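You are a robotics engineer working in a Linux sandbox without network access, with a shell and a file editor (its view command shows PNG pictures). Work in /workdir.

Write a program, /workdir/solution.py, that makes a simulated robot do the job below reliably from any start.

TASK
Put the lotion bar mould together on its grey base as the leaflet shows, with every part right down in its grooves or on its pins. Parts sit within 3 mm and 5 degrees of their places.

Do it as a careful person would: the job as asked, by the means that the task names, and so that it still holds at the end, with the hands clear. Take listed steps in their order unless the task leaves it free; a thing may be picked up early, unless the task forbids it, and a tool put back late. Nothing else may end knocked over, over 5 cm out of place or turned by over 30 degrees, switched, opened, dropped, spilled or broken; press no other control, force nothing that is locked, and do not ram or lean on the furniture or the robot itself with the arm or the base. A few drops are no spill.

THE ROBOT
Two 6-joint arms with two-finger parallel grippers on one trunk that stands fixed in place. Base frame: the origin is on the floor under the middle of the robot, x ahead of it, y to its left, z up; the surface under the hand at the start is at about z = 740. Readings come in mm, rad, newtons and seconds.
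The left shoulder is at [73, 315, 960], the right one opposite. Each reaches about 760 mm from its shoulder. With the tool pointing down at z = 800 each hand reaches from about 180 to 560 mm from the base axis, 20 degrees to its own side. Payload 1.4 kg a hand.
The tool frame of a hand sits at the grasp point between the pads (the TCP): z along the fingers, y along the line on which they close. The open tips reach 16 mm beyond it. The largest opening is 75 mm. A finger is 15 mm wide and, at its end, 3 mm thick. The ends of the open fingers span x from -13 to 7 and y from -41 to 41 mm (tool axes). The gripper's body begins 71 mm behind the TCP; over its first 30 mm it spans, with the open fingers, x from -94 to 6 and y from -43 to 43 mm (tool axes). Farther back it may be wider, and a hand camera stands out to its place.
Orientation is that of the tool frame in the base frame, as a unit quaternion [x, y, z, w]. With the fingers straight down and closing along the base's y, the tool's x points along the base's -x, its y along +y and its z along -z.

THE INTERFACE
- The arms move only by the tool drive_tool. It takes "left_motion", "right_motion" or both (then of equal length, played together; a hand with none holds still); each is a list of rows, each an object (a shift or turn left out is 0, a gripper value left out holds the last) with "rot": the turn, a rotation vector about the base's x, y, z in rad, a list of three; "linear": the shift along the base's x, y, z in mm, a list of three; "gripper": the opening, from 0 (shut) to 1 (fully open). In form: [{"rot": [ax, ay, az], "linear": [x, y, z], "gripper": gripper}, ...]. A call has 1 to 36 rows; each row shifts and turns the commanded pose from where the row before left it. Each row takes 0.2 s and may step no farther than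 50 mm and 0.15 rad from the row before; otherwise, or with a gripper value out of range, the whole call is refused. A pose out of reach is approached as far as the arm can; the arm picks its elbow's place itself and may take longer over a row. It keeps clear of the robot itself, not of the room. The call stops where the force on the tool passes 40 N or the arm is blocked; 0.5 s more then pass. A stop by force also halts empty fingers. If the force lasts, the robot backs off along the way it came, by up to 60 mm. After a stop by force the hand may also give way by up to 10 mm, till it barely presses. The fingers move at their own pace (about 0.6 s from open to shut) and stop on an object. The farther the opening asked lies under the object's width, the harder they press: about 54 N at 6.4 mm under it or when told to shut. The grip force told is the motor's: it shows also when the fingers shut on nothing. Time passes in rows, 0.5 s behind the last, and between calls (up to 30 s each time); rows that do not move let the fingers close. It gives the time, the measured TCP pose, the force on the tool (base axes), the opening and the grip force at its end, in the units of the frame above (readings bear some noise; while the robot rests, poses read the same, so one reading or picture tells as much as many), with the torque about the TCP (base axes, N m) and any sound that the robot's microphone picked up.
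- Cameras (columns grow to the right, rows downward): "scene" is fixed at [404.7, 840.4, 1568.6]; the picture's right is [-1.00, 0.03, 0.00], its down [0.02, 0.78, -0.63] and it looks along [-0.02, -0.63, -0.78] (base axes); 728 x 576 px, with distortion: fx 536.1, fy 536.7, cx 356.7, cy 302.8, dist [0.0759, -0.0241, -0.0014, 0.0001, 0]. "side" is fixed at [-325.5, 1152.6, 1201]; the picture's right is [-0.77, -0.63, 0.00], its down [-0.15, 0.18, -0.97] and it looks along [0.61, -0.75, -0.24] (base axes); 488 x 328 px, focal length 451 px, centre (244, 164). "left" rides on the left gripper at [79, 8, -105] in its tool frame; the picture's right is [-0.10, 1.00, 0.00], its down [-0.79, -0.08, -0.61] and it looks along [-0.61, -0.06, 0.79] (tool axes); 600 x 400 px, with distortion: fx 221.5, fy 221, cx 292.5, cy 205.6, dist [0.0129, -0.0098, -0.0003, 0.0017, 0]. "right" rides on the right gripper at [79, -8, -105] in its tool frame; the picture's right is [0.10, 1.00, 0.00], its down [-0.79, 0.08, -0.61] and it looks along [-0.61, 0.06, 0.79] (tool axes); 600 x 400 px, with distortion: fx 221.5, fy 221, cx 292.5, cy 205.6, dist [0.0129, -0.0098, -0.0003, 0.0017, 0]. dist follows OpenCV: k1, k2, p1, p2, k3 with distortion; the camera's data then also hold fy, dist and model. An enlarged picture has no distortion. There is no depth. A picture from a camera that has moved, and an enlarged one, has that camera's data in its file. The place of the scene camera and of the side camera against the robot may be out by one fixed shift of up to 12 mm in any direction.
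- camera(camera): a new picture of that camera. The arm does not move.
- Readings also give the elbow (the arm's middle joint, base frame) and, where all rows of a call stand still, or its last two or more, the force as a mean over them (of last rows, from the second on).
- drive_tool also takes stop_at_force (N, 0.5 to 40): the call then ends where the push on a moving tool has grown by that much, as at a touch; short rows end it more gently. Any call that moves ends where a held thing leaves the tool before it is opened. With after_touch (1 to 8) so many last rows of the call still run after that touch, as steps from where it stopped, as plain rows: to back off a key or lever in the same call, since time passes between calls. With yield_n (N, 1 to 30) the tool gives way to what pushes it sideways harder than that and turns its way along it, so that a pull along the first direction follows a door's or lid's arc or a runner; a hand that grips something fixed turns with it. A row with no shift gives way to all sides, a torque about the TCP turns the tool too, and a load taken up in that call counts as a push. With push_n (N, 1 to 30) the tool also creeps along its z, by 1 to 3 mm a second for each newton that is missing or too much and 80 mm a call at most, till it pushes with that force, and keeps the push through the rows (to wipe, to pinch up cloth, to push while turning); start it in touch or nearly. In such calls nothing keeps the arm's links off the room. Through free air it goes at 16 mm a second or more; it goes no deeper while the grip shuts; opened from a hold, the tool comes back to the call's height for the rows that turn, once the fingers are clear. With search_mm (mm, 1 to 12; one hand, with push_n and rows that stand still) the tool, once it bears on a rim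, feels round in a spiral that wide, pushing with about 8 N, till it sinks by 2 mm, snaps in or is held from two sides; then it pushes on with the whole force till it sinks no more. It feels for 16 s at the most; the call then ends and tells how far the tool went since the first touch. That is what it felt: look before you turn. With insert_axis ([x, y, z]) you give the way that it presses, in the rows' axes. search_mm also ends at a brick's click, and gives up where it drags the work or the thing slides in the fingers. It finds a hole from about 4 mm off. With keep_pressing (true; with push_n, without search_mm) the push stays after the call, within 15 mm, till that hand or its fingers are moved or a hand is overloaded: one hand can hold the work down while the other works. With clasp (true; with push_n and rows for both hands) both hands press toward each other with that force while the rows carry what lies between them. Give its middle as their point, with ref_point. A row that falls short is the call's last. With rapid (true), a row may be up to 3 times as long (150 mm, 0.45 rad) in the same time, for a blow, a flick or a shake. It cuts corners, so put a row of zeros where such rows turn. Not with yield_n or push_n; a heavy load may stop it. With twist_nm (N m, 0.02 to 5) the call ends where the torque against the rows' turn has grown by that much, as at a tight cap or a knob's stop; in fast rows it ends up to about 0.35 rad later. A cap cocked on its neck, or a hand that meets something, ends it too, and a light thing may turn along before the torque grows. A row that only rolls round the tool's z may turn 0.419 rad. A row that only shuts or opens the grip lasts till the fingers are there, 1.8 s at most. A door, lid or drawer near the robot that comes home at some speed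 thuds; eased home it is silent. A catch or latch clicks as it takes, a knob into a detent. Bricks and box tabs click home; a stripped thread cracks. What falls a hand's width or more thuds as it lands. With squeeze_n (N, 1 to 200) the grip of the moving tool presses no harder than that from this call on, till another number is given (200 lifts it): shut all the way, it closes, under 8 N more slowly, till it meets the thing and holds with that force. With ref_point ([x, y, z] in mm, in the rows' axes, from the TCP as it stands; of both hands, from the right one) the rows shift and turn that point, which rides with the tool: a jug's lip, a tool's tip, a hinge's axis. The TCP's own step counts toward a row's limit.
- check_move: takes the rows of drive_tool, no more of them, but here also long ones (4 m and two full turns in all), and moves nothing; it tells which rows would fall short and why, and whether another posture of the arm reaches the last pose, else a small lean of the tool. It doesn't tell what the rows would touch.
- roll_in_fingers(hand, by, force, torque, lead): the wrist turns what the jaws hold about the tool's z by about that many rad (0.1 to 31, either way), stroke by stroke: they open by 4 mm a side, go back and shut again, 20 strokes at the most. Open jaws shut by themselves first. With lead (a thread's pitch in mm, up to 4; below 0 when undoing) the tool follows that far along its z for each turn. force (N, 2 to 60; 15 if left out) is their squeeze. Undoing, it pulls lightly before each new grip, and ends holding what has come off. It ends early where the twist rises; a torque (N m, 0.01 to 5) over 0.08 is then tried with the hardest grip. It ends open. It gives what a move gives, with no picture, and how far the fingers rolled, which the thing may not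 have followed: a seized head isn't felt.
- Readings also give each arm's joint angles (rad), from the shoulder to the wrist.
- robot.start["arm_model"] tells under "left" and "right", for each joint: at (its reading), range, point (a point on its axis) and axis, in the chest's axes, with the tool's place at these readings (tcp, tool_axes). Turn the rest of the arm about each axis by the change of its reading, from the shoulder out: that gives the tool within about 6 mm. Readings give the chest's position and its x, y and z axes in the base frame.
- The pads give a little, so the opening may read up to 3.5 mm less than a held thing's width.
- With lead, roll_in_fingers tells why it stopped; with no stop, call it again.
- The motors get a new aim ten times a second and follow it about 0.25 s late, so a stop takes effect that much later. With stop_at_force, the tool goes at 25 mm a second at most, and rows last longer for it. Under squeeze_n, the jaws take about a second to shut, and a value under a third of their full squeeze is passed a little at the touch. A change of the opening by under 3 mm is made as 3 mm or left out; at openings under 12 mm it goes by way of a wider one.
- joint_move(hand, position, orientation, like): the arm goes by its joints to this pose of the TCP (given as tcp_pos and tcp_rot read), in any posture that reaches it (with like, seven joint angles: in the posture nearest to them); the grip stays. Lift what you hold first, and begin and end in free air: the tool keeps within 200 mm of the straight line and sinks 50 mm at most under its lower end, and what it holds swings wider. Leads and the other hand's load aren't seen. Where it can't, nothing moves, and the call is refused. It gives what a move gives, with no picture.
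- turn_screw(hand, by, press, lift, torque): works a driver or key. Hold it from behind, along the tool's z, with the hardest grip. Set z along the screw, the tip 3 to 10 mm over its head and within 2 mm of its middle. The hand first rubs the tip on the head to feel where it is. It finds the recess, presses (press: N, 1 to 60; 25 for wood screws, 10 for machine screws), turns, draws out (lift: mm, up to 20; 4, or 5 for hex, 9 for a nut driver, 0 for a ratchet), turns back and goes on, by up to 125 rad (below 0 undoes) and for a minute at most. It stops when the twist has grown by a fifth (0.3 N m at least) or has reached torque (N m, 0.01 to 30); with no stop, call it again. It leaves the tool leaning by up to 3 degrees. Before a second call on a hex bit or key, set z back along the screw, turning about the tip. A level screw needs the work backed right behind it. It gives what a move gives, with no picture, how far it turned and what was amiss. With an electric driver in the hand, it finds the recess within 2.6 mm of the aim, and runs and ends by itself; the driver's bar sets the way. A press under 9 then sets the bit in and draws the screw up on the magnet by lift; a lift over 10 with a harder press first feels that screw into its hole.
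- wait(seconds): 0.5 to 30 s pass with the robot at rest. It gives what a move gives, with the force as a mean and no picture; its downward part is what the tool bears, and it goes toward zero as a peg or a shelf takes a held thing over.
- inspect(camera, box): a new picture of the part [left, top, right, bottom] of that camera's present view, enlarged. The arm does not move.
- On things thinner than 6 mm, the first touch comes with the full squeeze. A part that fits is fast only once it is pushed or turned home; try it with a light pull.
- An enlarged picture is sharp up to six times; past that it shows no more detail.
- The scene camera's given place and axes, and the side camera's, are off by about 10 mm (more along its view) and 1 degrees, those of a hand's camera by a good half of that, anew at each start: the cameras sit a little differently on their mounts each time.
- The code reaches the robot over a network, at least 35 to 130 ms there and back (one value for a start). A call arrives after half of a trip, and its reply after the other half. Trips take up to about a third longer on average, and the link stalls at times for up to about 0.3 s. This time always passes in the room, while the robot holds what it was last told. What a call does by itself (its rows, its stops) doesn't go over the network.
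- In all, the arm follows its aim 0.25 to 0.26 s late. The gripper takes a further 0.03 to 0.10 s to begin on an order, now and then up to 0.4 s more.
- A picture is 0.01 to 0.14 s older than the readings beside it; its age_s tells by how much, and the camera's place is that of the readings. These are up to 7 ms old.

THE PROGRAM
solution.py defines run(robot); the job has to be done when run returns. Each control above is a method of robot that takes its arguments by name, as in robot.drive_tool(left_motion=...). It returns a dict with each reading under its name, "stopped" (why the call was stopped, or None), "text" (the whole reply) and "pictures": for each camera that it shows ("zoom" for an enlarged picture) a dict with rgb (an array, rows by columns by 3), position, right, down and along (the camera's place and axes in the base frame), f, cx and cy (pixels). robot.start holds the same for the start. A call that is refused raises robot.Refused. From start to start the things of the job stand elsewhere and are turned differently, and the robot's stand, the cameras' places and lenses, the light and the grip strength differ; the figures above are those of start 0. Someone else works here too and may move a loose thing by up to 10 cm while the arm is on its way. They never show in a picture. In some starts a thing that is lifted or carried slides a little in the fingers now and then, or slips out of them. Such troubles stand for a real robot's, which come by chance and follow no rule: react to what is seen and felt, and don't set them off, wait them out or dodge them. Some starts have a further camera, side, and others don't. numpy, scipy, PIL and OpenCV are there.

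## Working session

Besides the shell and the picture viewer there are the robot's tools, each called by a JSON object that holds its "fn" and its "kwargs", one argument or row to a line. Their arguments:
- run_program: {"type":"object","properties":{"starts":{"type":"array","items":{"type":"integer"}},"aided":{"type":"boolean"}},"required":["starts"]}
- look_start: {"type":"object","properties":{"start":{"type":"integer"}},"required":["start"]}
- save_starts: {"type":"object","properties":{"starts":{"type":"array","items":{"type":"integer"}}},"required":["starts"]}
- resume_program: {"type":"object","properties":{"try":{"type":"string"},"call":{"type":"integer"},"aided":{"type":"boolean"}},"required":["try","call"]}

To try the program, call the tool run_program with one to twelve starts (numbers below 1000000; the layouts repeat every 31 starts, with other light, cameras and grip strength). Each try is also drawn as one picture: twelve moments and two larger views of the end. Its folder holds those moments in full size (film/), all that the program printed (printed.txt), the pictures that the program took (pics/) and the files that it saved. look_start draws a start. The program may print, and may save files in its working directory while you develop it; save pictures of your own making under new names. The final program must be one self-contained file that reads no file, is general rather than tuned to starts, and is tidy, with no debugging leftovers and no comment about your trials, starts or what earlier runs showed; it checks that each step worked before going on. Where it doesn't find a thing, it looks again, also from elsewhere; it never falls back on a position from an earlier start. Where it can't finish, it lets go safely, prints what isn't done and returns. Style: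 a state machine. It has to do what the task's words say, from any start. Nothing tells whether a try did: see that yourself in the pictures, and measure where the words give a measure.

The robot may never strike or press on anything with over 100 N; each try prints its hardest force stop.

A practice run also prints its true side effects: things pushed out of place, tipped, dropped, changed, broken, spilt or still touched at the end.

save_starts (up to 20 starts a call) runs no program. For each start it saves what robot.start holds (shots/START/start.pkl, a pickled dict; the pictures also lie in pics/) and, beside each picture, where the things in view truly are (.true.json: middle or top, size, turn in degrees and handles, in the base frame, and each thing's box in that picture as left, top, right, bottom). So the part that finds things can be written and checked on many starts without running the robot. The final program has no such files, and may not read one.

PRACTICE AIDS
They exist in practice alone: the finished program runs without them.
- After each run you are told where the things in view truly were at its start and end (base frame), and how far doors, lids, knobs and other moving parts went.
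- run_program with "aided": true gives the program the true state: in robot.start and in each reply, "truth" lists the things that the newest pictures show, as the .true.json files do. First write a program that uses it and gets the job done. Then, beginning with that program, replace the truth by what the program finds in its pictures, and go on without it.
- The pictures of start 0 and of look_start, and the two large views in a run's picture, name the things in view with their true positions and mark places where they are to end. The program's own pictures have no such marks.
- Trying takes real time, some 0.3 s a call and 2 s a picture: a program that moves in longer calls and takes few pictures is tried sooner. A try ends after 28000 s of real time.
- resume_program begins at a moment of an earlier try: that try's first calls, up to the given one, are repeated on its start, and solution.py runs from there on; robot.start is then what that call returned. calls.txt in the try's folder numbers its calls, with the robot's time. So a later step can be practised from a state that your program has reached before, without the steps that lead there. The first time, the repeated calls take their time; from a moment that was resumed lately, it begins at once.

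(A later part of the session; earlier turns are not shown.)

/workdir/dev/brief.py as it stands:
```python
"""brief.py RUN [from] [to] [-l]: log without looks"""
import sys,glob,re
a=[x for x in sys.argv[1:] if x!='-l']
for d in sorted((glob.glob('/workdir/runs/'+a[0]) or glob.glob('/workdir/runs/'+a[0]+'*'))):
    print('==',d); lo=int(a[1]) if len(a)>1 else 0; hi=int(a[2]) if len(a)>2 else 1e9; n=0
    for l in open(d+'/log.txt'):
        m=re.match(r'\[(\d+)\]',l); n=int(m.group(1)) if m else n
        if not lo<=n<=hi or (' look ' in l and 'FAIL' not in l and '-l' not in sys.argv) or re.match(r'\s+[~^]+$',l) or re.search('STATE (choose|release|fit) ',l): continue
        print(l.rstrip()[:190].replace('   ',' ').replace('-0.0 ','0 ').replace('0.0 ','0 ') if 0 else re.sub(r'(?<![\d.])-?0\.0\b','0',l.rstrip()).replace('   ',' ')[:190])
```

```bash
cd /workdir/dev; for s in 10 11; do grep -n "STATE push_back" ../runs/025_start$s/log.txt; done; n=$(grep -m1 "STATE push_back" ../runs/025_start10/log.txt | sed 's/\[\([0-9]*\)\].*/\1/'); python3 brief.py 025_start10 $n $((n+75)) -l | cut -c1-200
```

```text
== /workdir/runs/025_start10
[77] look l  be0.94/173 bd0.75/327 ct0.78/185 wl0.75/113 wl0.93/39 wl0.99/14 tr0.92/181 pr0.88/162 tr0.93/55 pr0.82/40 lr0.99/48 lr0.76/83 tip [ 81.2 -85.6 124.1] w15.1
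[80] look l  be0.76/308 bd0.76/281 ct0.80/179 wl0.67/87 wl0.87/29 tr0.95/292 pr0.95/136 tr0.91/37 pr0.90/15 lr0.99/64 tip [ 80.  -87.1  66.5] w15.1
[80] move to (1.0 1.0 27.1 | 4.0 -4.0 0) got (-0.9 2.2 27.5 | 3.9 -4.1 0.3) hand (-10.0 -0.1 46.3 | 0 -28.7 0.1) m0.80/179 Fz 1.6
[83] look l  be0.94/299 bd0.77/274 ct0.79/182 wl0.75/73 wl0.93/20 tr0.93/283 pr0.97/140 tr0.91/35 pr0.81/11 lr1.00/51 tip [ 81.6 -88.9  57.8] w15.1
[83] move to (1.0 1.0 17.1 | 4.0 -4.0 0) got (0.9 0.3 18.8 | 3.9 -4.3 0.2) hand (-10.1 -0.1 46.4 | 0 -28.8 0) m0.79/182 Fz 0.7
[86] look l  be0.92/299 bd0.75/269 ct0.75/172 wl0.77/73 wl0.99/17 tr0.93/277 pr0.96/140 tr0.91/35 pr0.72/12 lr1.00/56 tip [ 80.4 -87.8  54. ] w15.1
[86] move to (1.0 1.0 17.1 | 4.0 -4.0 0) got (-0.6 1.6 15.0 | 4.2 -3.7 -0.2) hand (-10.1 -0.1 46.4 | 0 -28.8 0) m0.75/172 Fz -0.1
[89] look l  be0.90/301 bd0.77/263 ct0.77/177 wl0.78/73 wl0.93/18 tr0.94/274 pr0.95/138 tr0.91/36 pr0.90/11 lr0.99/51 tip [ 81.2 -88.4  55.7] w15.1
[89] move to (1.0 1.0 17.1 | 4.0 -4.0 0) got (0.4 0.9 16.6 | 4.1 -4.0 0) hand (-10.1 -0.1 46.4 | 0 -28.8 0) m0.77/177 Fz -0.8
[92] look l  be0.94/255 bd0.69/246 ct0.80/137 wl0.86/51 wl0.99/11 tr0.95/266 pr0.93/127 tr0.91/34 pr0.92/10 lr1.00/52 tip [ 82.2 -87.8  43.4] w15.1
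[92] move to (-1.5 -1.5 5.3 | 1.0 -1.0 0) got (0.2 0.1 4.0 | 1.4 -1.8 0.2) hand (-10.2 -0.1 46.4 | -0.1 -28.8 0) m0.80/137 Fz -0.6
[95] look l  be0.93/270 bd0.70/235 ct0.81/131 wl0.75/54 tr0.95/257 pr0.90/119 tr0.87/43 pr0.94/10 lr1.00/52 tip [ 83.3 -86.9  39.3] w15.1
[95] move to (0 0 -3.0 | 0 0 0) got (0.7 0.2 -0.2 | -0.1 -0.5 0.2) hand (-10.3 -0.1 46.4 | -0.1 -28.8 0) m0.81/131 Fz -0.5
[98] look l  be0.93/271 bd0.68/233 ct0.80/131 wl0.75/54 tr0.95/257 pr0.94/119 tr0.88/44 pr0.95/10 lr1.00/52 tip [ 83.3 -86.9  39.3] w15.1
[101] look l  be0.93/281 bd0.58/209 ct0.84/182 wl0.74/58 tr0.94/249 pr0.96/122 tr0.88/43 pr0.94/10 lr1.00/52 tip [ 82.9 -86.5  39.8] w24.1
[104] look l  be0.78/279 bd0.69/310 ct0.87/168 wl0.75/93 wl0.90/23 tr0.93/341 pr0.94/137 tr0.88/63 pr0.87/20 lr0.83/31 lr0.93/85 tip [ 82.1 -85.7  83.6] w24.1
[104] STATE pick t=100 real=182 left corner post at (-28.2 391.8 0.1 | 0 0.1 -0.2) seat (87.0 87.0 8.0 | 0 0 0) cost 0 approach (-3.6 0 49.0 | 0 -12.0 0) open 30 depth 34
[107] look l  be0.70/42 bd0.85/401 ct0.85/171 ct0.84/152 ct0.88/149 wl0.93/69 wl0.96/76 wl0.77/101 wl0.74/260 tip [ 64.1 395.4 112.4] w30.3
[110] look l  be0.85/15 bd0.81/373 ct0.89/88 ct0.84/189 ct0.86/111 wl0.91/57 wl0.93/85 wl0.84/94 wl0.75/224 tip [ 62.7 395.1  76. ] w30.3
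[113] look l  bd0.63/334 ct0.86/263 ct0.88/78 wl0.92/40 wl0.91/69 wl0.88/113 wl0.80/203 tip [ 63.6 395.9  34.1] w30.3
[116] look l  bd0.61/367 ct0.85/61 ct0.89/207 ct0.92/54 wl0.92/40 wl0.91/69 wl0.88/115 wl0.79/221 tip [ 64.2 395.9  34. ] w15.1
[117] STATE route t=115 real=198
[120] look l  be0.92/142 bd0.91/181 ct0.87/31 ct0.76/30 ct0.78/224 ct0.83/30 wl0.91/232 wl0.80/141 wl0.70/90 wl0.88/89 tr0.97/36 pr0.84/17 tr0.90/14 lr0.55/11 lr0.88/17 tip [ 85.1  86.  132.
[123] look l  be0.93/264 bd0.77/117 ct0.74/109 ct0.78/66 ct0.76/199 wl0.89/348 wl0.73/169 wl0.78/140 wl0.90/77 tr0.98/30 pr0.83/12 tip [84.9 86.2 68.2] w15.1
[123] move to (1.0 1.0 27.1 | 4.0 -4.0 0) got (1.0 1.3 27.2 | 3.8 -4.2 0) hand (-2.2 -0.1 49.3 | 0.8 -12.2 0.5) m0.76/199 Fz 1.1
[126] look l  be0.95/249 bd0.92/107 ct0.75/112 ct0.73/58 ct0.76/195 wl0.88/370 wl0.72/176 wl0.83/154 wl0.85/70 tr0.95/29 tip [85.6 85.8 58.5] w15.1
[126] move to (1.0 1.0 17.1 | 4.0 -4.0 0) got (1.7 1.0 17.5 | 3.9 -4.4 0.1) hand (-2.2 -0.1 49.2 | 0.8 -12.2 0.5) m0.76/195 Fz 1.3
[129] look l  be0.94/263 bd0.91/99 ct0.74/116 ct0.76/29 ct0.75/166 wl0.89/381 wl0.73/190 wl0.82/142 wl0.95/58 tr0.99/33 tip [85.1 86.  45.6] w15.1
[129] move to (-1.5 -1.5 5.3 | 1.0 -1.0 0) got (-0.5 -0.2 4.4 | 1.6 -1.5 -0.2) hand (-2.1 -0.1 49.2 | 0.8 -12.2 0.5) m0.75/166 Fz -0.8
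[132] look l  be0.92/239 bd0.93/95 ct0.73/115 ct0.67/12 ct0.71/154 wl0.89/395 wl0.74/201 wl0.76/144 wl0.98/53 tr0.89/35 tip [85.9 87.1 41.6] w15.1
[132] move to (0 0 -3.0 | 0 0 0) got (-0.5 0.1 0.4 | 0.1 -0.3 0) hand (-2.1 -0.1 49.2 | 0.8 -12.2 0.6) m0.71/154 Fz 1.5
[135] look l  be0.94/240 bd0.94/94 ct0.75/115 ct0.67/12 ct0.75/152 wl0.91/387 wl0.78/201 wl0.84/141 wl0.95/53 tr0.89/35 tip [85.9 87.1 41.6] w15.1
[138] look l  be0.93/229 bd0.95/94 ct0.73/117 ct0.83/12 ct0.79/209 wl0.89/368 wl0.76/202 wl0.82/143 wl0.95/53 tr0.87/33 tip [85.9 87.1 41.6] w24.1
[141] look l  be0.98/241 bd0.91/126 ct0.84/54 ct0.76/63 ct0.83/169 wl0.94/393 wl0.77/152 wl0.80/142 wl0.92/86 tr0.93/37 pr0.72/11 tip [84.6 87.5 86.1] w24.1
[141] STATE pick t=139 real=241 left corner post at (27.9 344.0 0.1 | 0.1 0 -0.3) seat (-87.0 -87.0 8.0 | 0 0 0) cost 0 approach (-3.6 0 49.0 | 0 -12.0 0) open 30 depth 34
[144] look l  be0.95/39 bd0.91/346 ct0.85/159 ct0.88/227 wl0.91/84 wl0.76/132 wl0.70/214 wl0.80/368 tip [119.9 346.5 110.3] w30.3
[147] look l  be1.00/10 bd0.91/342 ct0.89/181 ct0.87/281 wl0.93/69 wl0.92/107 wl0.73/195 wl0.82/354 tip [119.6 348.1  77.4] w30.3
[150] look l  bd0.79/297 ct0.87/273 ct0.89/379 wl0.95/45 wl0.97/84 wl0.76/198 wl0.73/334 tip [121.2 349.3  34. ] w30.3
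[153] look l  bd0.79/296 ct0.85/203 ct0.87/381 wl0.97/45 wl0.98/84 wl0.76/196 wl0.76/357 tip [121.  348.9  33.5] w15.3
[154] STATE route t=153 real=258
[157] look l  be0.82/188 bd0.79/326 ct0.90/42 ct0.74/247 wl0.85/51 wl0.91/46 wl0.96/43 wl0.93/45 tr0.97/37 pr0.84/88 tr0.97/96 pr0.91/12 lr0.90/37 lr0.90/52 tip [-88.4 -83.2 125.9] w15.1
[160] look l  be0.75/272 bd0.71/259 ct0.99/23 ct0.65/226 ct0.67/10 wl0.85/52 wl0.94/52 wl0.96/52 wl0.95/30 pr0.79/45 tr0.96/14 lr0.61/30 lr0.77/55 tip [-90.2 -88.2  67.8] w15.1
[160] move to (1.0 1.0 27.1 | 4.0 -4.0 0) got (0 1.0 27.7 | 4.0 -3.9 -0.3) hand (-2.6 -0.1 48.3 | 0.5 -12.2 0.1) m0.65/226 Fz 0.1
[163] look l  be0.78/278 bd0.71/243 ct0.98/10 ct0.74/215 ct0.76/11 wl0.89/52 wl0.95/52 wl0.96/51 wl0.98/24 pr0.77/36 tr0.95/10 lr0.64/28 lr0.77/52 tip [-90.6 -89.2  57.6] w15.1
[163] move to (1.0 1.0 17.1 | 4.0 -4.0 0) got (-0.2 -0.2 17.5 | 3.7 -4.2 -0.1) hand (-2.7 -0.1 48.4 | 0.5 -12.2 0.1) m0.74/215 Fz 1.2
[166] look l  be0.80/295 bd0.70/230 ct0.72/195 ct0.75/12 wl0.81/57 wl0.91/59 wl0.94/50 wl0.94/18 pr0.59/27 lr0.57/28 lr0.77/53 tip [-89.3 -88.1  46.8] w15.1
[166] move to (-1.5 -1.5 5.3 | 1.0 -1.0 0) got (-0.3 -0.1 6.6 | 2.0 -1.6 -0.1) hand (-2.7 -0.1 48.4 | 0.5 -12.1 0.2) m0.72/195 Fz 0.1
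[169] look l  be0.74/313 bd0.69/218 ct0.76/178 ct0.73/15 wl0.83/60 wl0.90/66 wl0.94/38 wl1.00/13 pr0.52/22 lr0.58/24 lr0.77/54 tip [-87.9 -87.3  40.2] w15.1
[169] move to (0 0 -3.0 | 0 0 0) got (0.2 -0.1 -0.2 | 0.4 0 0) hand (-2.7 -0.1 48.4 | 0.5 -12.1 0.3) m0.76/178 Fz 1.8
[172] look l  be0.77/309 bd0.66/219 ct0.60/178 ct0.67/15 wl0.84/60 wl0.88/65 wl0.94/40 wl0.99/14 pr0.59/23 lr0.60/25 lr0.77/54 tip [-87.9 -87.3  40.7] w15.1
[175] look l  be0.76/317 bd0.69/198 ct0.69/223 ct0.67/15 wl0.83/60 wl0.94/66 wl0.94/38 wl0.99/13 pr0.64/20 lr0.59/25 lr0.77/54 tip [-87.2 -88.3  40.8] w24.1
[178] look l  be0.78/362 bd0.73/241 ct0.80/163 wl0.87/54 wl0.81/48 wl0.96/50 wl0.95/32 pr0.89/12 lr0.77/29 lr0.77/55 tip [-86.8 -88.8  86. ] w24.1
[178] STATE pick t=177 real=306 left corner post at (27.8 392.0 0 | 0 0.1 -0.3) seat (-87.0 87.0 8.0 | 0 0 0) cost 0 approach (-5.2 0 48.8 | 0 -18.0 0) open 30 depth 34
[181] look l  bd0.72/382 ct0.88/164 wl0.97/52 wl0.94/77 wl0.84/123 wl0.73/175 tip [124.9 396.1 113.6] w30.3
[184] look l  bd0.85/396 ct0.86/176 wl0.96/41 wl0.97/64 wl0.99/103 wl0.79/199 tip [118.6 394.6  73.9] w30.3
[187] look l  bd0.45/322 ct0.63/221 wl0.99/21 wl0.95/47 wl0.96/81 wl0.87/214 tip [119.1 394.1  32.1] w30.3
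[190] look l  bd0.82/360 ct0.77/186 wl0.99/21 wl0.94/47 wl0.95/84 wl0.85/221 tip [118.3 394.6  30.5] w15.1
[191] STATE route t=192 real=323
[194] look l  be0.85/234 bd0.77/263 ct0.91/47 ct0.80/29 ct0.88/27 ct0.71/189 wl0.85/157 wl0.82/207 wl0.80/49 wl0.88/44 tr0.89/13 pr0.76/11 lr0.77/18 lr0.97/44 tip [-92.1  88.3 127.7] w15.1
[197] look l  be0.81/263 bd0.70/237 ct0.79/89 ct0.98/59 ct0.68/182 wl0.84/129 wl0.84/130 wl0.82/36 wl0.94/44 tr0.90/16 tip [-93.2  87. 63.5] w15.1
[197] move to (1.0 1.0 27.1 | 4.0 -4.0 0) got (-0.6 2.3 25.6 | 3.8 -3.6 0.3) hand (-6.8 -0.1 46.1 | -0.3 -17.6 0.5) m0.68/182 Fz 1.3
[200] look l  be0.81/254 bd0.65/237 ct0.79/94 ct0.97/38 ct0.65/180 wl0.85/129 wl0.80/116 wl0.84/32 wl0.91/43 tr0.87/13 tip [-92.6  86.6  54.9] w15.1
[200] move to (1.0 1.0 17.1 | 4.0 -4.0 0) got (0.3 2.0 16.9 | 4.2 -3.9 0) hand (-7.0 -0.1 46.2 | -0.3 -17.7 0.4) m0.65/180 Fz 0.4
[203] look l  be0.82/245 bd0.66/221 ct0.80/107 ct0.90/11 ct0.64/164 wl0.84/115 wl0.75/56 wl0.79/30 wl0.89/45 tip [-92. 86.1  44.6] w15.1
[203] move to (-1.5 -1.5 5.3 | 1.0 -1.0 0) got (-0.2 0.1 6.3 | 1.7 -1.7 0.2) hand (-7.0 -0.1 46.2 | -0.3 -17.7 0.3) m0.64/164 Fz 0.7
[206] look l  be0.84/266 bd0.70/214 ct0.70/105 ct0.64/147 wl0.80/91 wl0.61/35 wl0.85/32 wl0.87/47 tip [-91.1  87. 38.4] w15.1
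[206] move to (0 0 -3.0 | 0 0 0) got (0 0.1 0 | 0 -0.3 0.4) hand (-7.2 -0.1 46.3 | -0.3 -17.8 0.3) m0.64/147 Fz 2.1
[209] look l  be0.82/262 bd0.70/213 ct0.73/105 ct0.62/148 wl0.78/93 wl0.65/37 wl0.84/32 wl0.91/47 tip [-91.1  87.1  38.5] w15.1
[212] look l  be0.83/253 bd0.70/214 ct0.78/105 ct0.73/223 wl0.68/53 wl0.70/40 wl0.84/32 wl0.93/47 tip [-91.2  87.1  38.6] w24.1
[215] look l  be0.69/286 bd0.76/245 ct0.77/83 ct0.85/167 wl0.60/78 wl0.79/51 wl0.82/35 wl0.88/43 tr0.88/15 lr1.00/23 tip [-92.1  87.8  84. ] w24.1
[215] STATE pick t=217 real=366 left wall at (-0.2 147.0 0.1 | 0 0 0) seat (87.0 0 20.0 | 0 0 -90.0) cost 3 approach (-18.9 0 37.3 | 0 -24.0 0) open 30 depth 20
[218] look l  be0.99/363 bd0.87/217 ct0.79/77 ct0.73/208 wl0.93/214 wl0.91/332 wl0.81/361 wl0.74/178 tr0.99/26 tip [ 84.3 148.9  99.2] w30.1
[221] look l  be0.98/400 bd0.83/163 ct0.56/41 ct0.69/249 wl0.86/262 wl0.86/373 wl0.73/425 wl0.83/205 tr0.99/16 tip [ 81.7 151.5  52. ] w30.1
[224] look l  be0.92/413 bd0.78/107 ct0.75/286 wl0.82/294 wl0.87/401 wl0.77/399 wl0.80/142 tr1.00/15 tip [ 83.3 151.8  22.9] w30.1
[227] look l  be0.94/410 bd0.86/101 ct0.72/290 wl0.86/228 wl0.87/433 wl0.78/407 wl0.82/136 tr1.00/15 tip [ 84.2 151. 22.1] w15.5
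[228] STATE route t=230 real=382
[231] look l  be0.92/224 bd0.92/243 ct0.26/20 ct0.77/118 ct0.84/42 ct0.76/50 wl0.93/225 tr1.00/56 pr0.99/14 lr0.98/12 tip [ 85.8  16.9 117.9] w15.5
[234] look l  be0.96/224 bd0.85/245 ct0.27/15 ct0.78/119 ct0.81/92 wl0.93/224 tr0.99/57 tip [86.3 12.8 94.9] w15.5
[234] move to (0.8 0.2 53.6 | 0 -5.0 0.2) got (2.5 -0.7 54.4 | 0.2 -4.9 -0.4) hand (-18.5 -0.1 37.0 | 0.1 -24.3 -0.2) m0.93/224 Fz -1.5
[237] look l  be0.98/221 bd0.95/246 ct0.80/118 ct0.81/107 wl0.93/218 tr0.99/58 pr0.97/10 tip [86.9 14.2 91.4] w15.5
[237] move to (0.8 0.2 53.6 | 0 -5.0 0.2) got (1.2 0 51.0 | 0.2 -5.0 0.1) hand (-18.5 -0.1 37.0 | 0.1 -24.3 -0.2) m0.93/218 Fz -0.5
[240] look l  be0.98/220 bd0.96/251 ct0.19/11 ct0.81/119 ct0.82/98 wl0.94/222 tr0.99/60 tip [86.7 14.3 94.8] w15.5
[240] move to (0.8 0.3 53.6 | 0 -5.0 0.2) got (1.0 -0.3 54.4 | 0 -4.9 0.1) hand (-18.5 -0.1 37.0 | 0.1 -24.3 -0.2) m0.94/222 Fz -2.5
[243] look l  be0.99/218 bd0.94/239 ct0.75/113 ct0.80/142 wl0.95/196 tr0.97/56 tip [86.8 14.2 82.9] w15.5
[243] move to (0.8 0.3 43.6 | 0 -5.0 0.2) got (1.2 -0.3 42.4 | -0.3 -4.9 0.1) hand (-18.5 -0.1 37.0 | 0.1 -24.3 -0.2) m0.95/196 Fz -0.3
[246] look l  be0.99/216 bd0.96/234 ct0.83/117 ct0.78/132 wl0.94/192 tr0.99/53 tip [88.  16.3 81.2] w15.5
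[246] move to (-1.6 0.2 40.5 | 0 -3.6 0.2) got (-1.3 1.1 40.4 | 0 -3.9 0.3) hand (-18.5 -0.1 37.0 | 0.1 -24.3 -0.1) m0.94/192 Fz -1.2
[249] look l  be1.00/316 bd0.83/224 ct0.82/120 ct0.79/150 wl0.95/185 tr0.98/45 pr0.85/10 tip [87.7 16.3 76.6] w15.5
[249] move to (-1.9 0.3 34.2 | 0 -1.2 0.1) got (-2.1 0.6 35.4 | -0.1 -1.6 0) hand (-18.5 -0.1 37.0 | 0.1 -24.3 -0.1) m0.95/185 Fz -0.1
[252] look l  be0.97/258 bd0.72/169 ct0.81/114 ct0.79/282 wl0.92/92 tr0.99/27 tip [87.  14.  42.3] w15.5
[252] move to (0 0 -3.0 | 0 0 0) got (-0.1 0 0.8 | 0.1 -0.6 -0.3) hand (-18.5 -0.1 37.0 | 0.1 -24.3 -0.1) m0.92/92 Fz 1.5
[255] look l  be0.96/253 bd0.68/170 ct0.82/115 ct0.87/277 wl0.91/97 tr1.00/28 tip [87.  13.7 42.4] w15.5
[258] look l  be0.96/302 bd0.60/167 ct0.84/115 ct0.89/279 wl0.90/138 tr1.00/24 tip [87.2 13.1 42.5] w23.5
[261] look l  be0.99/276 bd0.80/202 ct0.71/22 ct0.82/105 ct0.88/229 wl0.95/187 tr0.99/34 tip [89.7 12.  76.6] w23.5
[261] STATE pick t=257 real=430 left wall at (-0.1 196.0 0.1 | 0 0 0) seat (0 -87.0 20.0 | 0 0 180.0) cost 1 approach (-17.2 0 37.8 | 0 -18.0 0) open 30 depth 20
[264] look l  be0.93/292 bd0.88/308 ct0.82/150 wl0.84/127 wl0.91/202 wl0.92/327 wl0.79/341 tr0.92/14 tip [ 86.3 195.4 104.8] w29.4
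[267] look l  be0.97/328 bd0.83/222 ct0.80/173 wl0.91/110 wl0.86/264 wl0.86/352 wl0.72/394 tip [ 81.2 200.3  50.3] w29.4
[270] look l  be0.97/317 bd0.86/166 ct0.82/188 wl0.97/70 wl0.83/279 wl0.84/386 wl0.72/368 tip [ 82.4 200.2  23.7] w29.4
[273] look l  be0.96/317 bd0.86/165 ct0.84/188 wl0.96/71 wl0.87/205 wl0.84/408 wl0.73/367 tip [ 82.4 200.6  23.6] w15.5
[274] STATE route t=272 real=446
[277] look l  be0.88/63 bd0.77/477 ct0.85/42 ct0.92/57 ct0.78/18 wl0.96/186 wl0.90/198 wl0.78/77 wl0.92/23 tr0.84/77 pr0.89/110 tr0.88/124 pr0.89/99 lr0.88/109 lr0.78/128 tip [-14.9 -85.1 11
[280] look l  be0.95/56 bd0.74/465 ct0.73/101 ct0.67/62 wl0.97/176 wl0.92/192 wl0.64/57 wl0.98/13 tr0.85/77 pr0.83/105 tr0.91/122 pr0.84/57 lr0.75/71 lr0.86/130 tip [-16.3 -85.3  92.7] w15.5
[280] move to (1.3 -0.2 53.6 | 0 -5.0 0.1) got (-0.2 1.8 50.9 | 0 -4.7 0.2) hand (-17.5 -0.1 38.8 | 0.4 -18.1 0.2) m0.92/192 Fz -0.6
[283] look l  be0.94/55 bd0.73/463 ct0.77/95 ct0.67/62 wl0.97/178 wl0.92/195 wl0.67/57 wl0.98/13 tr0.86/77 pr0.85/105 tr0.91/125 pr0.86/59 lr0.74/71 lr0.84/130 tip [-16.2 -85.9  93.6] w15.5
[283] move to (1.3 -0.2 53.6 | 0 -5.0 0.1) got (0 1.2 51.9 | 0.2 -5.0 0.1) hand (-17.5 -0.1 38.8 | 0.4 -18.1 0.2) m0.92/195 Fz -0.7
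[286] look l  be0.95/55 bd0.77/462 ct0.77/98 ct0.71/57 wl0.97/177 wl0.93/193 wl0.65/57 wl0.98/13 tr0.84/76 pr0.86/104 tr0.89/123 pr0.87/63 lr0.73/72 lr0.84/129 tip [-16.8 -86.3  93.4] w15.5
[286] move to (1.3 -0.2 53.6 | 0 -5.0 0.1) got (-0.6 0.8 51.7 | 0.1 -4.9 0.1) hand (-17.5 -0.2 38.8 | 0.4 -18.1 0.2) m0.93/193 Fz -1.1
[289] look l  be0.93/56 bd0.72/471 ct0.63/94 ct0.69/62 wl0.96/185 wl0.93/195 wl0.68/58 wl0.98/13 tr0.86/77 pr0.85/104 tr0.86/123 pr0.82/63 lr0.63/70 lr0.78/130 tip [-16.2 -86.9  94.8] w15.5
[289] move to (1.3 -0.2 53.6 | 0 -5.0 0.1) got (0 0.2 53.1 | 0 -4.9 0) hand (-17.5 -0.1 38.8 | 0.4 -18.1 0.2) m0.93/195 Fz -2.5
[292] look l  be0.91/55 bd0.75/426 ct0.76/122 ct0.66/36 wl0.97/152 wl0.93/177 wl0.67/51 wl0.98/13 tr0.84/77 pr0.87/105 tr0.87/117 pr0.86/54 lr0.70/67 lr0.88/129 tip [-16.  -86.9  85. ] w15.5
[292] move to (1.3 -0.2 43.6 | 0 -5.0 0.1) got (0.2 0.1 43.3 | 0 -5.0 0) hand (-17.5 -0.1 38.8 | 0.3 -18.1 0.2) m0.93/177 Fz 0.4
[295] look l  be0.94/55 bd0.75/424 ct0.72/116 ct0.63/37 ct1.00/10 wl0.96/150 wl0.92/179 wl0.68/54 wl0.97/14 tr0.86/73 pr0.85/108 tr0.89/117 pr0.87/54 lr0.73/73 lr0.85/127 tip [-16.6 -86.5  8
< truncated lines 114-397 >
...id [-187. 87. 41.]
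[840] look l  be0.90/27 bd0.81/235 wl0.93/20 lr1.00/29 tip [-47.5 523.2 140.3] w75.0
[840] guess corner post near [-90. 520.] score 0 match 0.00 par 0 (-185.8 86.6 7.8 | -0.7 -1.6 -0.7) mid [-187. 87. 41.]
[843] look l  bd0.73/259 tip [ -9.7 474.  140.9] w75.0
[843] guess corner post near [-90. 520.] score 0 match 0.00 par 0 (-185.7 86.6 7.8 | -0.6 -1.7 -0.6) mid [-187. 87. 41.]
[846] look l  be0.97/19 bd0.89/510 ct0.81/11 tip [ 94.1 543.8 138. ] w75.0
[846] guess corner post near [ 90. 520.] score 0 match 0.00 par 0 (-185.8 86.6 7.7 | -0.6 -1.6 -0.6) mid [-187. 87. 41.]
[849] look l  bd0.89/199 tip [146.5 445.7 141.4] w75.0
[849] guess corner post near [ 90. 520.] score 0 match 0.00 par 0 (-185.8 86.7 7.7 | -0.6 -1.5 -0.7) mid [-187. 87. 41.]
[849] PRINT Trouble in state search: a corner post is missing
[849] STATE recover t=1004 real=1591
[849] STATE survey t=1004 real=1591
[852] look s  be0.85/208 bd0.86/517 ct0.77/20 ct0.53/56 wl0.98/18 wl0.92/46 wl0.98/200 wl0.58/37 tr0.99/47 pr0.85/123 tr0.99/52 pr0.68/71 lr0.98/88
[854] look s  be0.88/162 bd0.84/413 ct0.81/22 ct0.70/19 wl0.95/25 wl0.91/54 wl0.99/153 wl0.75/19 tr0.96/63 pr0.96/76 tr0.98/11 pr0.58/67 lr0.97/73
[856] look s  be0.81/97 bd0.90/757 ct0.70/19 wl0.99/18 wl0.83/210 wl0.98/53 wl0.31/35 tr0.99/46 pr0.90/21 tr0.92/36 pr0.75/80 lr0.98/122
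[858] look s  be0.87/243 bd0.91/491 ct0.82/29 ct0.56/62 wl0.96/31 wl0.88/191 wl0.97/229 wl0.22/116 tr0.85/92 pr0.90/143 tr0.82/85 pr0.66/146 lr0.98/184
[858] STATE search t=1012 real=1600
[861] look r  be0.18/205 bd0.67/478 ct0.28/99 wl0.20/10 wl0.64/108 wl0.37/65 tr0.57/15 pr0.14/42 tr0.23/36 pr0.43/90 lr1.00/33 tip [-137.4  -96.7  139.1] w75.0
[861] guess corner post near [-189.  -88.] score 0.6 match 0.44 par 83 (-186.8 90.0 66.0 | 179.7 0.1 0.6) mid [-187. 90. 32.]
[864] look r  be0.54/261 bd0.70/302 ct0.90/36 ct0.05/24 wl0.44/27 wl0.74/271 wl0.99/15 tr0.65/33 pr0.31/31 tr0.88/28 pr0.19/74 lr0.62/113 tip [ -95.7 -137.9  140.7] w75.0
[864] guess corner post near [-189.  -88.] score 0.2 match 0.37 par 70 (-189.2 -88.2 8.8 | -0.1 1.3 -4.6) mid [-188.  -88. 42.]
[867] look r  be0.38/304 bd0.71/639 ct0.21/33 wl0.77/40 wl0.69/195 wl0.41/189 tr0.41/128 pr0.16/152 tr0.46/211 pr0.35/177 lr0.96/146 tip [-40.5 -74.3 136.6] w75.0
[867] guess corner post near [-90. -80.] score 0.4 match 0.43 par 83 (-186.7 89.8 65.7 | 179.2 -0.3 0.3) mid [-187. 89. 32.]
[870] look r  be0.44/241 bd0.71/408 ct0.78/21 wl0.89/29 wl0.96/260 wl0.92/26 tr0.93/49 pr0.31/37 tr0.98/41 pr0.52/124 lr0.97/82 tip [  -2.2 -127.5  140.4] w75.0
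[870] guess corner post near [-90. -80.] score 0 match 0.00 par 0 (-185.8 86.7 7.6 | -0.5 -1.3 -0.5) mid [-187. 87. 41.]
[873] look r  be0.56/68 bd0.76/675 wl0.36/11 wl0.87/118 tr0.75/37 pr0.48/42 lr0.90/75 tip [ -26.8 -252.6  140.4] w75.0
[873] guess corner post near [ -90. -280.] score 0 match 0.00 par 0 (-185.8 86.7 7.6 | -0.5 -1.4 -0.6) mid [-187. 87. 41.]
[876] look r  be0.54/122 bd0.74/685 wl0.78/60 tip [ -20.1 -315.3  139.5] w75.0
[876] guess corner post near [ -90. -280.] score 0 match 0.00 par 0 (-186.0 86.7 7.6 | -0.5 -1.2 -1.1) mid [-187. 87. 41.]
[880] look l  be0.45/168 bd0.98/119 ct0.88/12 ct0.46/47 wl0.91/21 wl0.97/205 tr0.83/36 pr0.33/54 tr0.99/26 pr0.81/11 lr0.94/59 tip [-17.  171.3 140.7] w75.0
[880] guess corner post near [-90. 120.] score 0 match 0.00 par 0 (-186.2 86.0 6.9 | -1.1 -0.9 -1.8) mid [-187. 87. 40.]
[883] look l  be0.60/213 bd0.79/415 ct0.27/100 wl0.61/54 wl0.37/119 wl0.89/152 tr0.60/124 pr0.35/187 tr0.55/184 pr0.44/178 lr0.98/164 tip [-39.4 108.8 138.8] w75.0
[883] guess corner post near [-90. 120.] score 0 match 0.00 par 32 (-186.1 85.6 6.3 | -0.8 -1.6 -2.1) mid [-187. 86. 40.]
[887] look r  bd0.62/821 ct0.45/10 wl0.27/96 wl0.90/117 wl0.57/34 pr0.96/136 pr0.96/157 lr0.98/378 tip [103.6 -55.3 135. ] w75.0
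[887] guess corner post near [ 90. -80.] score 0 match 0.00 par 32 (-186.0 85.6 6.3 | -0.8 -1.6 -2.0) mid [-187. 86. 40.]
[890] look r  be0.49/168 bd0.83/477 ct0.78/28 ct0.14/10 wl0.88/14 wl0.94/175 wl0.54/49 tr0.85/67 pr0.77/19 tr0.59/22 pr0.48/34 lr0.87/52 tip [ 151.7 -157.7  140.1] w75.0
[890] guess corner post near [ 90. -80.] score 0 match 0.00 par 32 (-186.3 86.0 6.2 | -0.3 -1.0 -2.3) mid [-187. 86. 40.]
[893] look r  bd0.76/761 tip [ 119.8 -223.3  137.5] w75.0
[893] guess corner post near [  90. -280.] score 0 match 0.00 par 0 (-185.8 86.7 7.7 | -0.5 -1.4 -0.6) mid [-187. 87. 41.]
[896] look r  be0.61/108 bd0.75/727 ct0.67/53 wl0.91/115 tr0.97/13 pr0.39/10 lr0.90/28 tip [ 129.1 -342.2  140.5] w75.0
[896] guess corner post near [  90. -280.] score 0 match 0.00 par 0 (-185.8 86.7 7.7 | -0.5 -1.3 -0.5) mid [-187. 87. 41.]
[900] look l  be0.53/183 bd0.94/226 ct0.85/93 wl0.67/72 wl0.83/220 tr0.99/47 pr0.77/23 tr0.88/20 pr0.55/17 lr0.83/100 tip [138.6 202.3 141. ] w75.0
[900] guess corner post near [ 90. 120.] score 0 match 0.00 par 0 (-185.9 86.8 7.7 | -0.5 -1.1 -0.3) mid [-187. 87. 41.]
[903] look l  bd0.95/381 ct0.89/11 wl0.42/81 wl0.98/123 pr0.99/143 pr0.90/42 lr1.00/363 tip [103.3  87.8 138.8] w75.0
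[903] guess corner post near [ 90. 120.] score 0 match 0.00 par 0 (-185.9 86.8 7.7 | -0.5 -1.2 -0.2) mid [-187. 87. 41.]
[907] look r  bd0.66/423 tip [  -7.3 -434.2  137.9] w75.0
[907] guess corner post near [ -90. -480.] score 0 match 0.00 par 0 (-185.9 86.8 7.7 | -0.5 -1.2 -0.3) mid [-187. 87. 41.]
[910] look r  be0.71/77 bd0.72/456 wl0.83/77 lr0.93/42 tip [ -32.  -493.2  139.3] w75.0
[910] guess corner post near [ -90. -480.] score 0 match 0.00 par 0 (-185.7 86.7 7.8 | -0.6 -1.7 -0.6) mid [-187. 87. 41.]
[914] look l  be0.73/71 bd0.82/293 ct0.54/60 wl0.98/79 pr0.33/10 tr0.94/21 pr0.14/10 tip [-39.5 349.1 139.6] w75.0
[914] guess corner post near [-90. 320.] score 0 match 0.00 par 0 (-186.2 87.0 8.0 | -1.4 -0.8 -1.6) mid [-187. 88. 42.]
[917] look l  be0.98/52 bd0.89/234 ct0.92/26 wl0.94/36 lr0.94/34 tip [-28.3 284.6 140.5] w75.0
[917] guess corner post near [-90. 320.] score 0 match 0.00 par 21 (-186.2 87.1 8.0 | -1.4 -0.7 -1.0) mid [-187. 88. 42.]
[921] look r  bd0.73/302 tip [ 144.1 -400.2  138.2] w75.0
[921] guess corner post near [  90. -480.] score 0 match 0.00 par 0 (-186.4 86.9 7.8 | -1.2 -0.7 -3.3) mid [-187. 88. 41.]
[924] look r  be0.90/23 bd0.76/653 ct0.63/13 wl0.91/45 lr0.89/19 tip [ 113.8 -511.9  137.1] w75.0
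[924] guess corner post near [  90. -480.] score 0 match 0.00 par 0 (-185.7 86.7 7.8 | -0.6 -1.6 -0.5) mid [-187. 87. 41.]
[928] look l  be0.86/88 bd0.69/257 ct0.95/32 wl1.00/96 tr1.00/15 lr0.99/45 tip [108.4 377.5 135.8] w75.0
[928] guess corner post near [ 90. 320.] score 0 match 0.00 par 0 (-185.7 86.7 7.8 | -0.6 -1.6 -0.5) mid [-187. 87. 41.]
[931] look l  bd0.94/329 tip [120.5 260.4 139.2] w75.0
[931] guess corner post near [ 90. 320.] score 0 match 0.00 par 0 (-185.7 86.7 7.8 | -0.6 -1.6 -0.5) mid [-187. 87. 41.]
[934] look l  be0.90/28 bd0.50/234 wl0.93/19 lr1.00/30 tip [-46.9 522.2 140.8] w75.0
[934] guess corner post near [-90. 520.] score 0 match 0.00 par 0 (-185.7 86.6 7.8 | -0.7 -1.7 -0.4) mid [-187. 87. 41.]
[937] look l  bd0.68/259 tip [-11.2 472.9 141.8] w75.0
[937] guess corner post near [-90. 520.] score 0 match 0.00 par 0 (-185.7 86.7 7.8 | -0.6 -1.7 -0.4) mid [-187. 87. 41.]
[940] look l  be0.97/19 bd0.91/511 ct0.74/11 tip [ 96.  544.4 137.7] w75.0
[940] guess corner post near [ 90. 520.] score 0 match 0.00 par 0 (-185.7 86.7 7.8 | -0.6 -1.7 -0.4) mid [-187. 87. 41.]
[943] look l  bd0.85/204 tip [144.5 445.7 138.3] w75.0
[943] guess corner post near [ 90. 520.] score 0 match 0.00 par 0 (-185.7 86.7 7.8 | -0.6 -1.6 -0.4) mid [-187. 87. 41.]
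[943] PRINT Trouble in state search: a corner post is missing
[943] STATE recover t=1245 real=1822
[943] STATE survey t=1245 real=1822
[946] look s  be0.85/209 bd0.85/519 ct0.77/20 ct0.56/90 wl0.98/18 wl0.74/45 wl0.99/199 tr0.99/47 pr0.31/148 tr0.97/52 pr0.48/81 lr0.97/91
[948] look s  be0.87/164 bd0.84/414 ct0.84/19 ct0.69/26 wl0.95/25 wl0.77/53 wl0.98/153 tr0.98/65 pr0.59/85 tr0.99/11 pr0.31/75 lr0.98/73
[950] look s  be0.71/110 bd0.90/759 ct0.65/26 wl0.99/18 wl0.71/217 wl0.98/53 tr0.98/48 pr0.51/28 tr0.92/35 pr0.37/87 lr0.99/122
[952] look s  be0.81/266 bd0.91/493 ct0.81/25 ct0.55/102 wl0.98/31 wl0.70/196 wl0.97/228 tr0.81/91 pr0.43/158 tr0.82/84 pr0.36/162 lr0.99/183
[952] STATE search t=1252 real=1830
[955] look r  be0.13/205 bd0.63/467 ct0.19/96 wl0.50/23 wl0.64/109 wl0.26/65 tr0.58/15 pr0.14/40 tr0.39/34 pr0.43/90 lr1.00/27 tip [-139.8  -95.6  136.7] w75.0
[955] guess corner post near [-189.  -88.] score 0 match 0.00 par 73 (-186.2 87.1 6.1 | 0.4 -0.9 -2.3) mid [-187. 87. 40.]
[958] look r  be0.54/259 bd0.73/306 ct0.88/31 ct0.05/24 wl0.57/28 wl0.72/266 wl0.96/15 tr0.64/34 pr0.31/31 tr0.74/25 pr0.16/72 lr0.62/110 tip [ -96.8 -138.5  142.2] w75.0
[958] guess corner post near [-189.  -88.] score 0.4 match 0.35 par 70 (-188.6 -87.2 8.4 | 0.6 0.6 -5.4) mid [-188.  -88. 42.]
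[961] look r  be0.39/307 bd0.68/639 ct0.17/36 wl0.77/41 wl0.71/198 wl0.39/190 tr0.39/129 pr0.16/156 tr0.48/214 pr0.35/180 lr0.97/151 tip [-38.9 -74.6 136.9] w75.0
[961] guess corner post near [-90. -80.] score 0 match 0.00 par 73 (-186.6 86.7 5.9 | -0.2 -0.5 -2.6) mid [-187. 87. 40.]
[964] look r  be0.43/243 bd0.69/416 ct0.81/20 wl0.95/24 wl0.95/270 wl0.78/26 tr0.95/47 pr0.31/39 tr0.95/43 pr0.44/123 lr0.97/78 tip [  -3.5 -126.3  139.6] w75.0
[964] guess corner post near [-90. -80.] score 0 match 0.00 par 0 (-186.4 86.9 7.5 | -1.1 -0.7 -2.4) mid [-187. 88. 41.]
[967] look r  be0.53/68 bd0.74/677 wl0.36/11 wl0.87/116 tr0.76/38 pr0.48/43 lr0.90/79 tip [ -27.8 -253.2  141.3] w75.0
[967] guess corner post near [ -90. -280.] score 0 match 0.00 par 0 (-186.4 86.7 7.6 | -0.6 -0.6 -2.3) mid [-187. 87. 41.]
[970] look r  be0.49/126 bd0.72/670 wl0.80/59 tip [ -19.3 -316.5  139.8] w75.0
[970] guess corner post near [ -90. -280.] score 0 match 0.00 par 0 (-186.4 86.7 7.7 | -0.9 -0.8 -2.8) mid [-187. 87. 41.]
[974] look l  be0.47/162 bd0.99/121 ct0.95/13 ct0.41/49 wl0.95/21 wl0.95/210 tr0.86/36 pr0.37/57 tr0.96/29 pr0.72/12 lr0.98/56 tip [-17.6 170.8 140.4] w75.0
[974] guess corner post near [-90. 120.] score 0 match 0.00 par 0 (-185.8 86.4 7.0 | -1.0 -1.4 -1.3) mid [-187. 87. 41.]
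[977] look l  be0.59/219 bd0.79/409 ct0.20/111 wl0.62/52 wl0.37/119 wl0.92/147 tr0.62/126 pr0.35/184 tr0.43/176 pr0.40/176 lr0.99/160 tip [-40.2 109.3 139.4] w75.0
[977] guess corner post near [-90. 120.] score 0 match 0.00 par 32 (-185.7 86.1 5.7 | -0.7 -2.0 -1.2) mid [-187. 86. 39.]
[981] look r  bd0.64/853 ct0.37/17 wl0.34/95 wl0.92/125 wl0.86/37 pr0.96/151 pr0.97/170 lr0.99/367 tip [100.2 -53.4 133.6] w75.0
[981] guess corner post near [ 90. -80.] score 0.6 match 0.39 par 0 (198.4 -133.9 14.6 | 98.4 33.4 -25.8) mid [ 199. -167.  7.]
[984] look r  be0.45/167 bd0.83/473 ct0.76/28 ct0.24/10 wl0.87/12 wl0.92/173 wl0.63/48 tr0.80/66 pr0.81/18 tr0.68/23 pr0.48/34 lr0.87/51 tip [ 152.5 -158.5  139.6] w75.0
[984] guess corner post near [ 90. -80.] score 0 match 0.00 par 32 (-185.6 85.8 7.0 | -1.1 -2.3 -0.7) mid [-187. 86. 41.]
[987] look r  bd0.74/765 tip [ 118.8 -224.4  138.6] w75.0
[987] guess corner post near [  90. -280.] score 0 match 0.00 par 0 (-185.8 86.7 7.7 | -0.6 -1.4 -0.8) mid [-187. 87. 41.]
[990] look r  be0.64/108 bd0.75/722 ct0.75/66 wl0.91/116 tr0.84/14 pr0.42/10 lr0.85/36 tip [ 131.4 -341. 141.6] w75.0
[990] guess corner post near [  90. -280.] score 0 match 0.00 par 0 (-185.8 86.8 7.7 | -0.5 -1.5 -0.8) mid [-187. 87. 41.]
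[994] look l  be0.54/185 bd0.96/232 ct0.83/90 wl0.71/68 wl0.83/218 tr0.99/46 pr0.86/23 tr0.89/20 pr0.60/16 lr0.80/91 tip [136.8 201.4 136.5] w75.0
[994] guess corner post near [ 90. 120.] score 0 match 0.00 par 0 (-185.8 86.8 7.7 | -0.5 -1.5 -0.7) mid [-187. 87. 41.]
[997] look l  bd0.94/381 wl0.49/73 wl0.97/127 pr0.99/133 pr0.84/37 lr1.00/369 tip [104.3  87.8 139.7] w75.0
[997] guess corner post near [ 90. 120.] score 0 match 0.00 par 0 (-185.7 86.8 7.7 | -0.5 -1.5 -0.5) mid [-187. 87. 41.]
[1001] look r  bd0.70/426 tip [  -6.6 -433.5  139.3] w75.0
[1001] guess corner post near [ -90. -480.] score 0 match 0.00 par 0 (-185.8 86.8 7.7 | -0.5 -1.4 -0.8) mid [-187. 87. 41.]
[1004] look r  be0.69/80 bd0.70/454 wl0.84/78 lr0.92/39 tip [ -30.2 -493.5  140.2] w75.0
[1004] guess corner post near [ -90. -480.] score 0 match 0.00 par 0 (-185.7 86.8 7.7 | -0.5 -1.5 -0.7) mid [-187. 87. 41.]
[1008] look l  be0.73/73 bd0.83/291 ct0.60/84 wl0.98/82 pr0.31/10 tr0.89/22 pr0.14/10 tip [-38.8 348.2 139.7] w75.0
[1008] guess corner post near [-90. 320.] score 0 match 0.00 par 21 (-186.3 87.4 8.0 | -0.9 -0.9 -2.6) mid [-187. 88. 42.]
[1011] look l  be0.98/51 bd0.90/234 ct0.96/26 wl0.97/32 lr0.85/32 tip [-29.  285.3 140.1] w75.0
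[1011] guess corner post near [-90. 320.] score 0 match 0.00 par 21 (-185.9 87.3 7.9 | -0.9 -1.5 -1.4) mid [-187. 88. 41.]
[1015] look r  bd0.71/302 tip [ 144.  -401.4  135.9] w75.0
[1015] guess corner post near [  90. -480.] score 0 match 0.00 par 21 (-185.8 87.0 8.1 | -1.5 -1.2 -0.1) mid [-187. 88. 42.]
[1018] look r  be0.86/25 bd0.76/654 ct0.59/14 wl0.91/45 lr0.81/20 tip [ 113.6 -512.3  138.2] w75.0
[1018] guess corner post near [  90. -480.] score 0 match 0.00 par 0 (-185.8 86.7 7.7 | -0.6 -1.4 -0.5) mid [-187. 87. 41.]
[1022] look l  be0.80/91 bd0.70/247 ct0.89/31 wl1.00/95 tr0.99/15 lr0.99/49 tip [109.2 376.3 139.3] w75.0
[1022] guess corner post near [ 90. 320.] score 0 match 0.00 par 0 (-185.7 86.7 7.7 | -0.6 -1.5 -0.4) mid [-187. 87. 41.]
[1025] look l  bd0.92/329 tip [119.7 260.2 139.5] w75.0
[1025] guess corner post near [ 90. 320.] score 0 match 0.00 par 0 (-185.8 86.7 7.7 | -0.6 -1.4 -0.6) mid [-187. 87. 41.]
[1028] look l  be0.93/27 bd0.70/240 wl0.93/19 lr1.00/29 tip [-45.1 522.1 139.6] w75.0
[1028] guess corner post near [-90. 520.] score 0 match 0.00 par 0 (-185.7 86.7 7.8 | -0.8 -1.6 -0.7) mid [-187. 87. 41.]
[1031] look l  bd0.74/266 tip [-13.4 474.2 139.8] w75.0
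[1031] guess corner post near [-90. 520.] score 0 match 0.00 par 0 (-185.8 86.7 7.7 | -0.8 -1.4 -1.1) mid [-187. 87. 41.]
[1034] look l  be0.96/19 bd0.85/510 ct0.71/11 tip [ 94.5 544.9 138.1] w75.0
[1034] guess corner post near [ 90. 520.] score 0 match 0.00 par 0 (-185.8 86.7 7.8 | -0.7 -1.4 -0.7) mid [-187. 87. 41.]
[1037] look l  bd0.80/203 tip [146.  444.7 141.5] w75.0
[1037] guess corner post near [ 90. 520.] score 0 match 0.00 par 0 (-185.7 86.7 7.8 | -0.6 -1.5 -0.5) mid [-187. 87. 41.]
[1037] PRINT Trouble in state search: a corner post is missing
[1037] STATE recover t=1488 real=2032
[1037] STATE give_up t=1488 real=2032
[1037] STATE let_go t=1488 real=2032
[1037] STATE finish t=1488 real=2032
[1038] STATE report t=1496 real=2035
[1038] PRINT Not done: 1 of 4 corner posts are not in place.
[1038] PRINT Not done: 1 of 4 walls are not in place.
[1038] PRINT Not done: 1 of 2 lock bars are not in place.
[1038] seated c0 c0 c0 w0 w0 w0.1 t0 p0 t0 p0 l0
```

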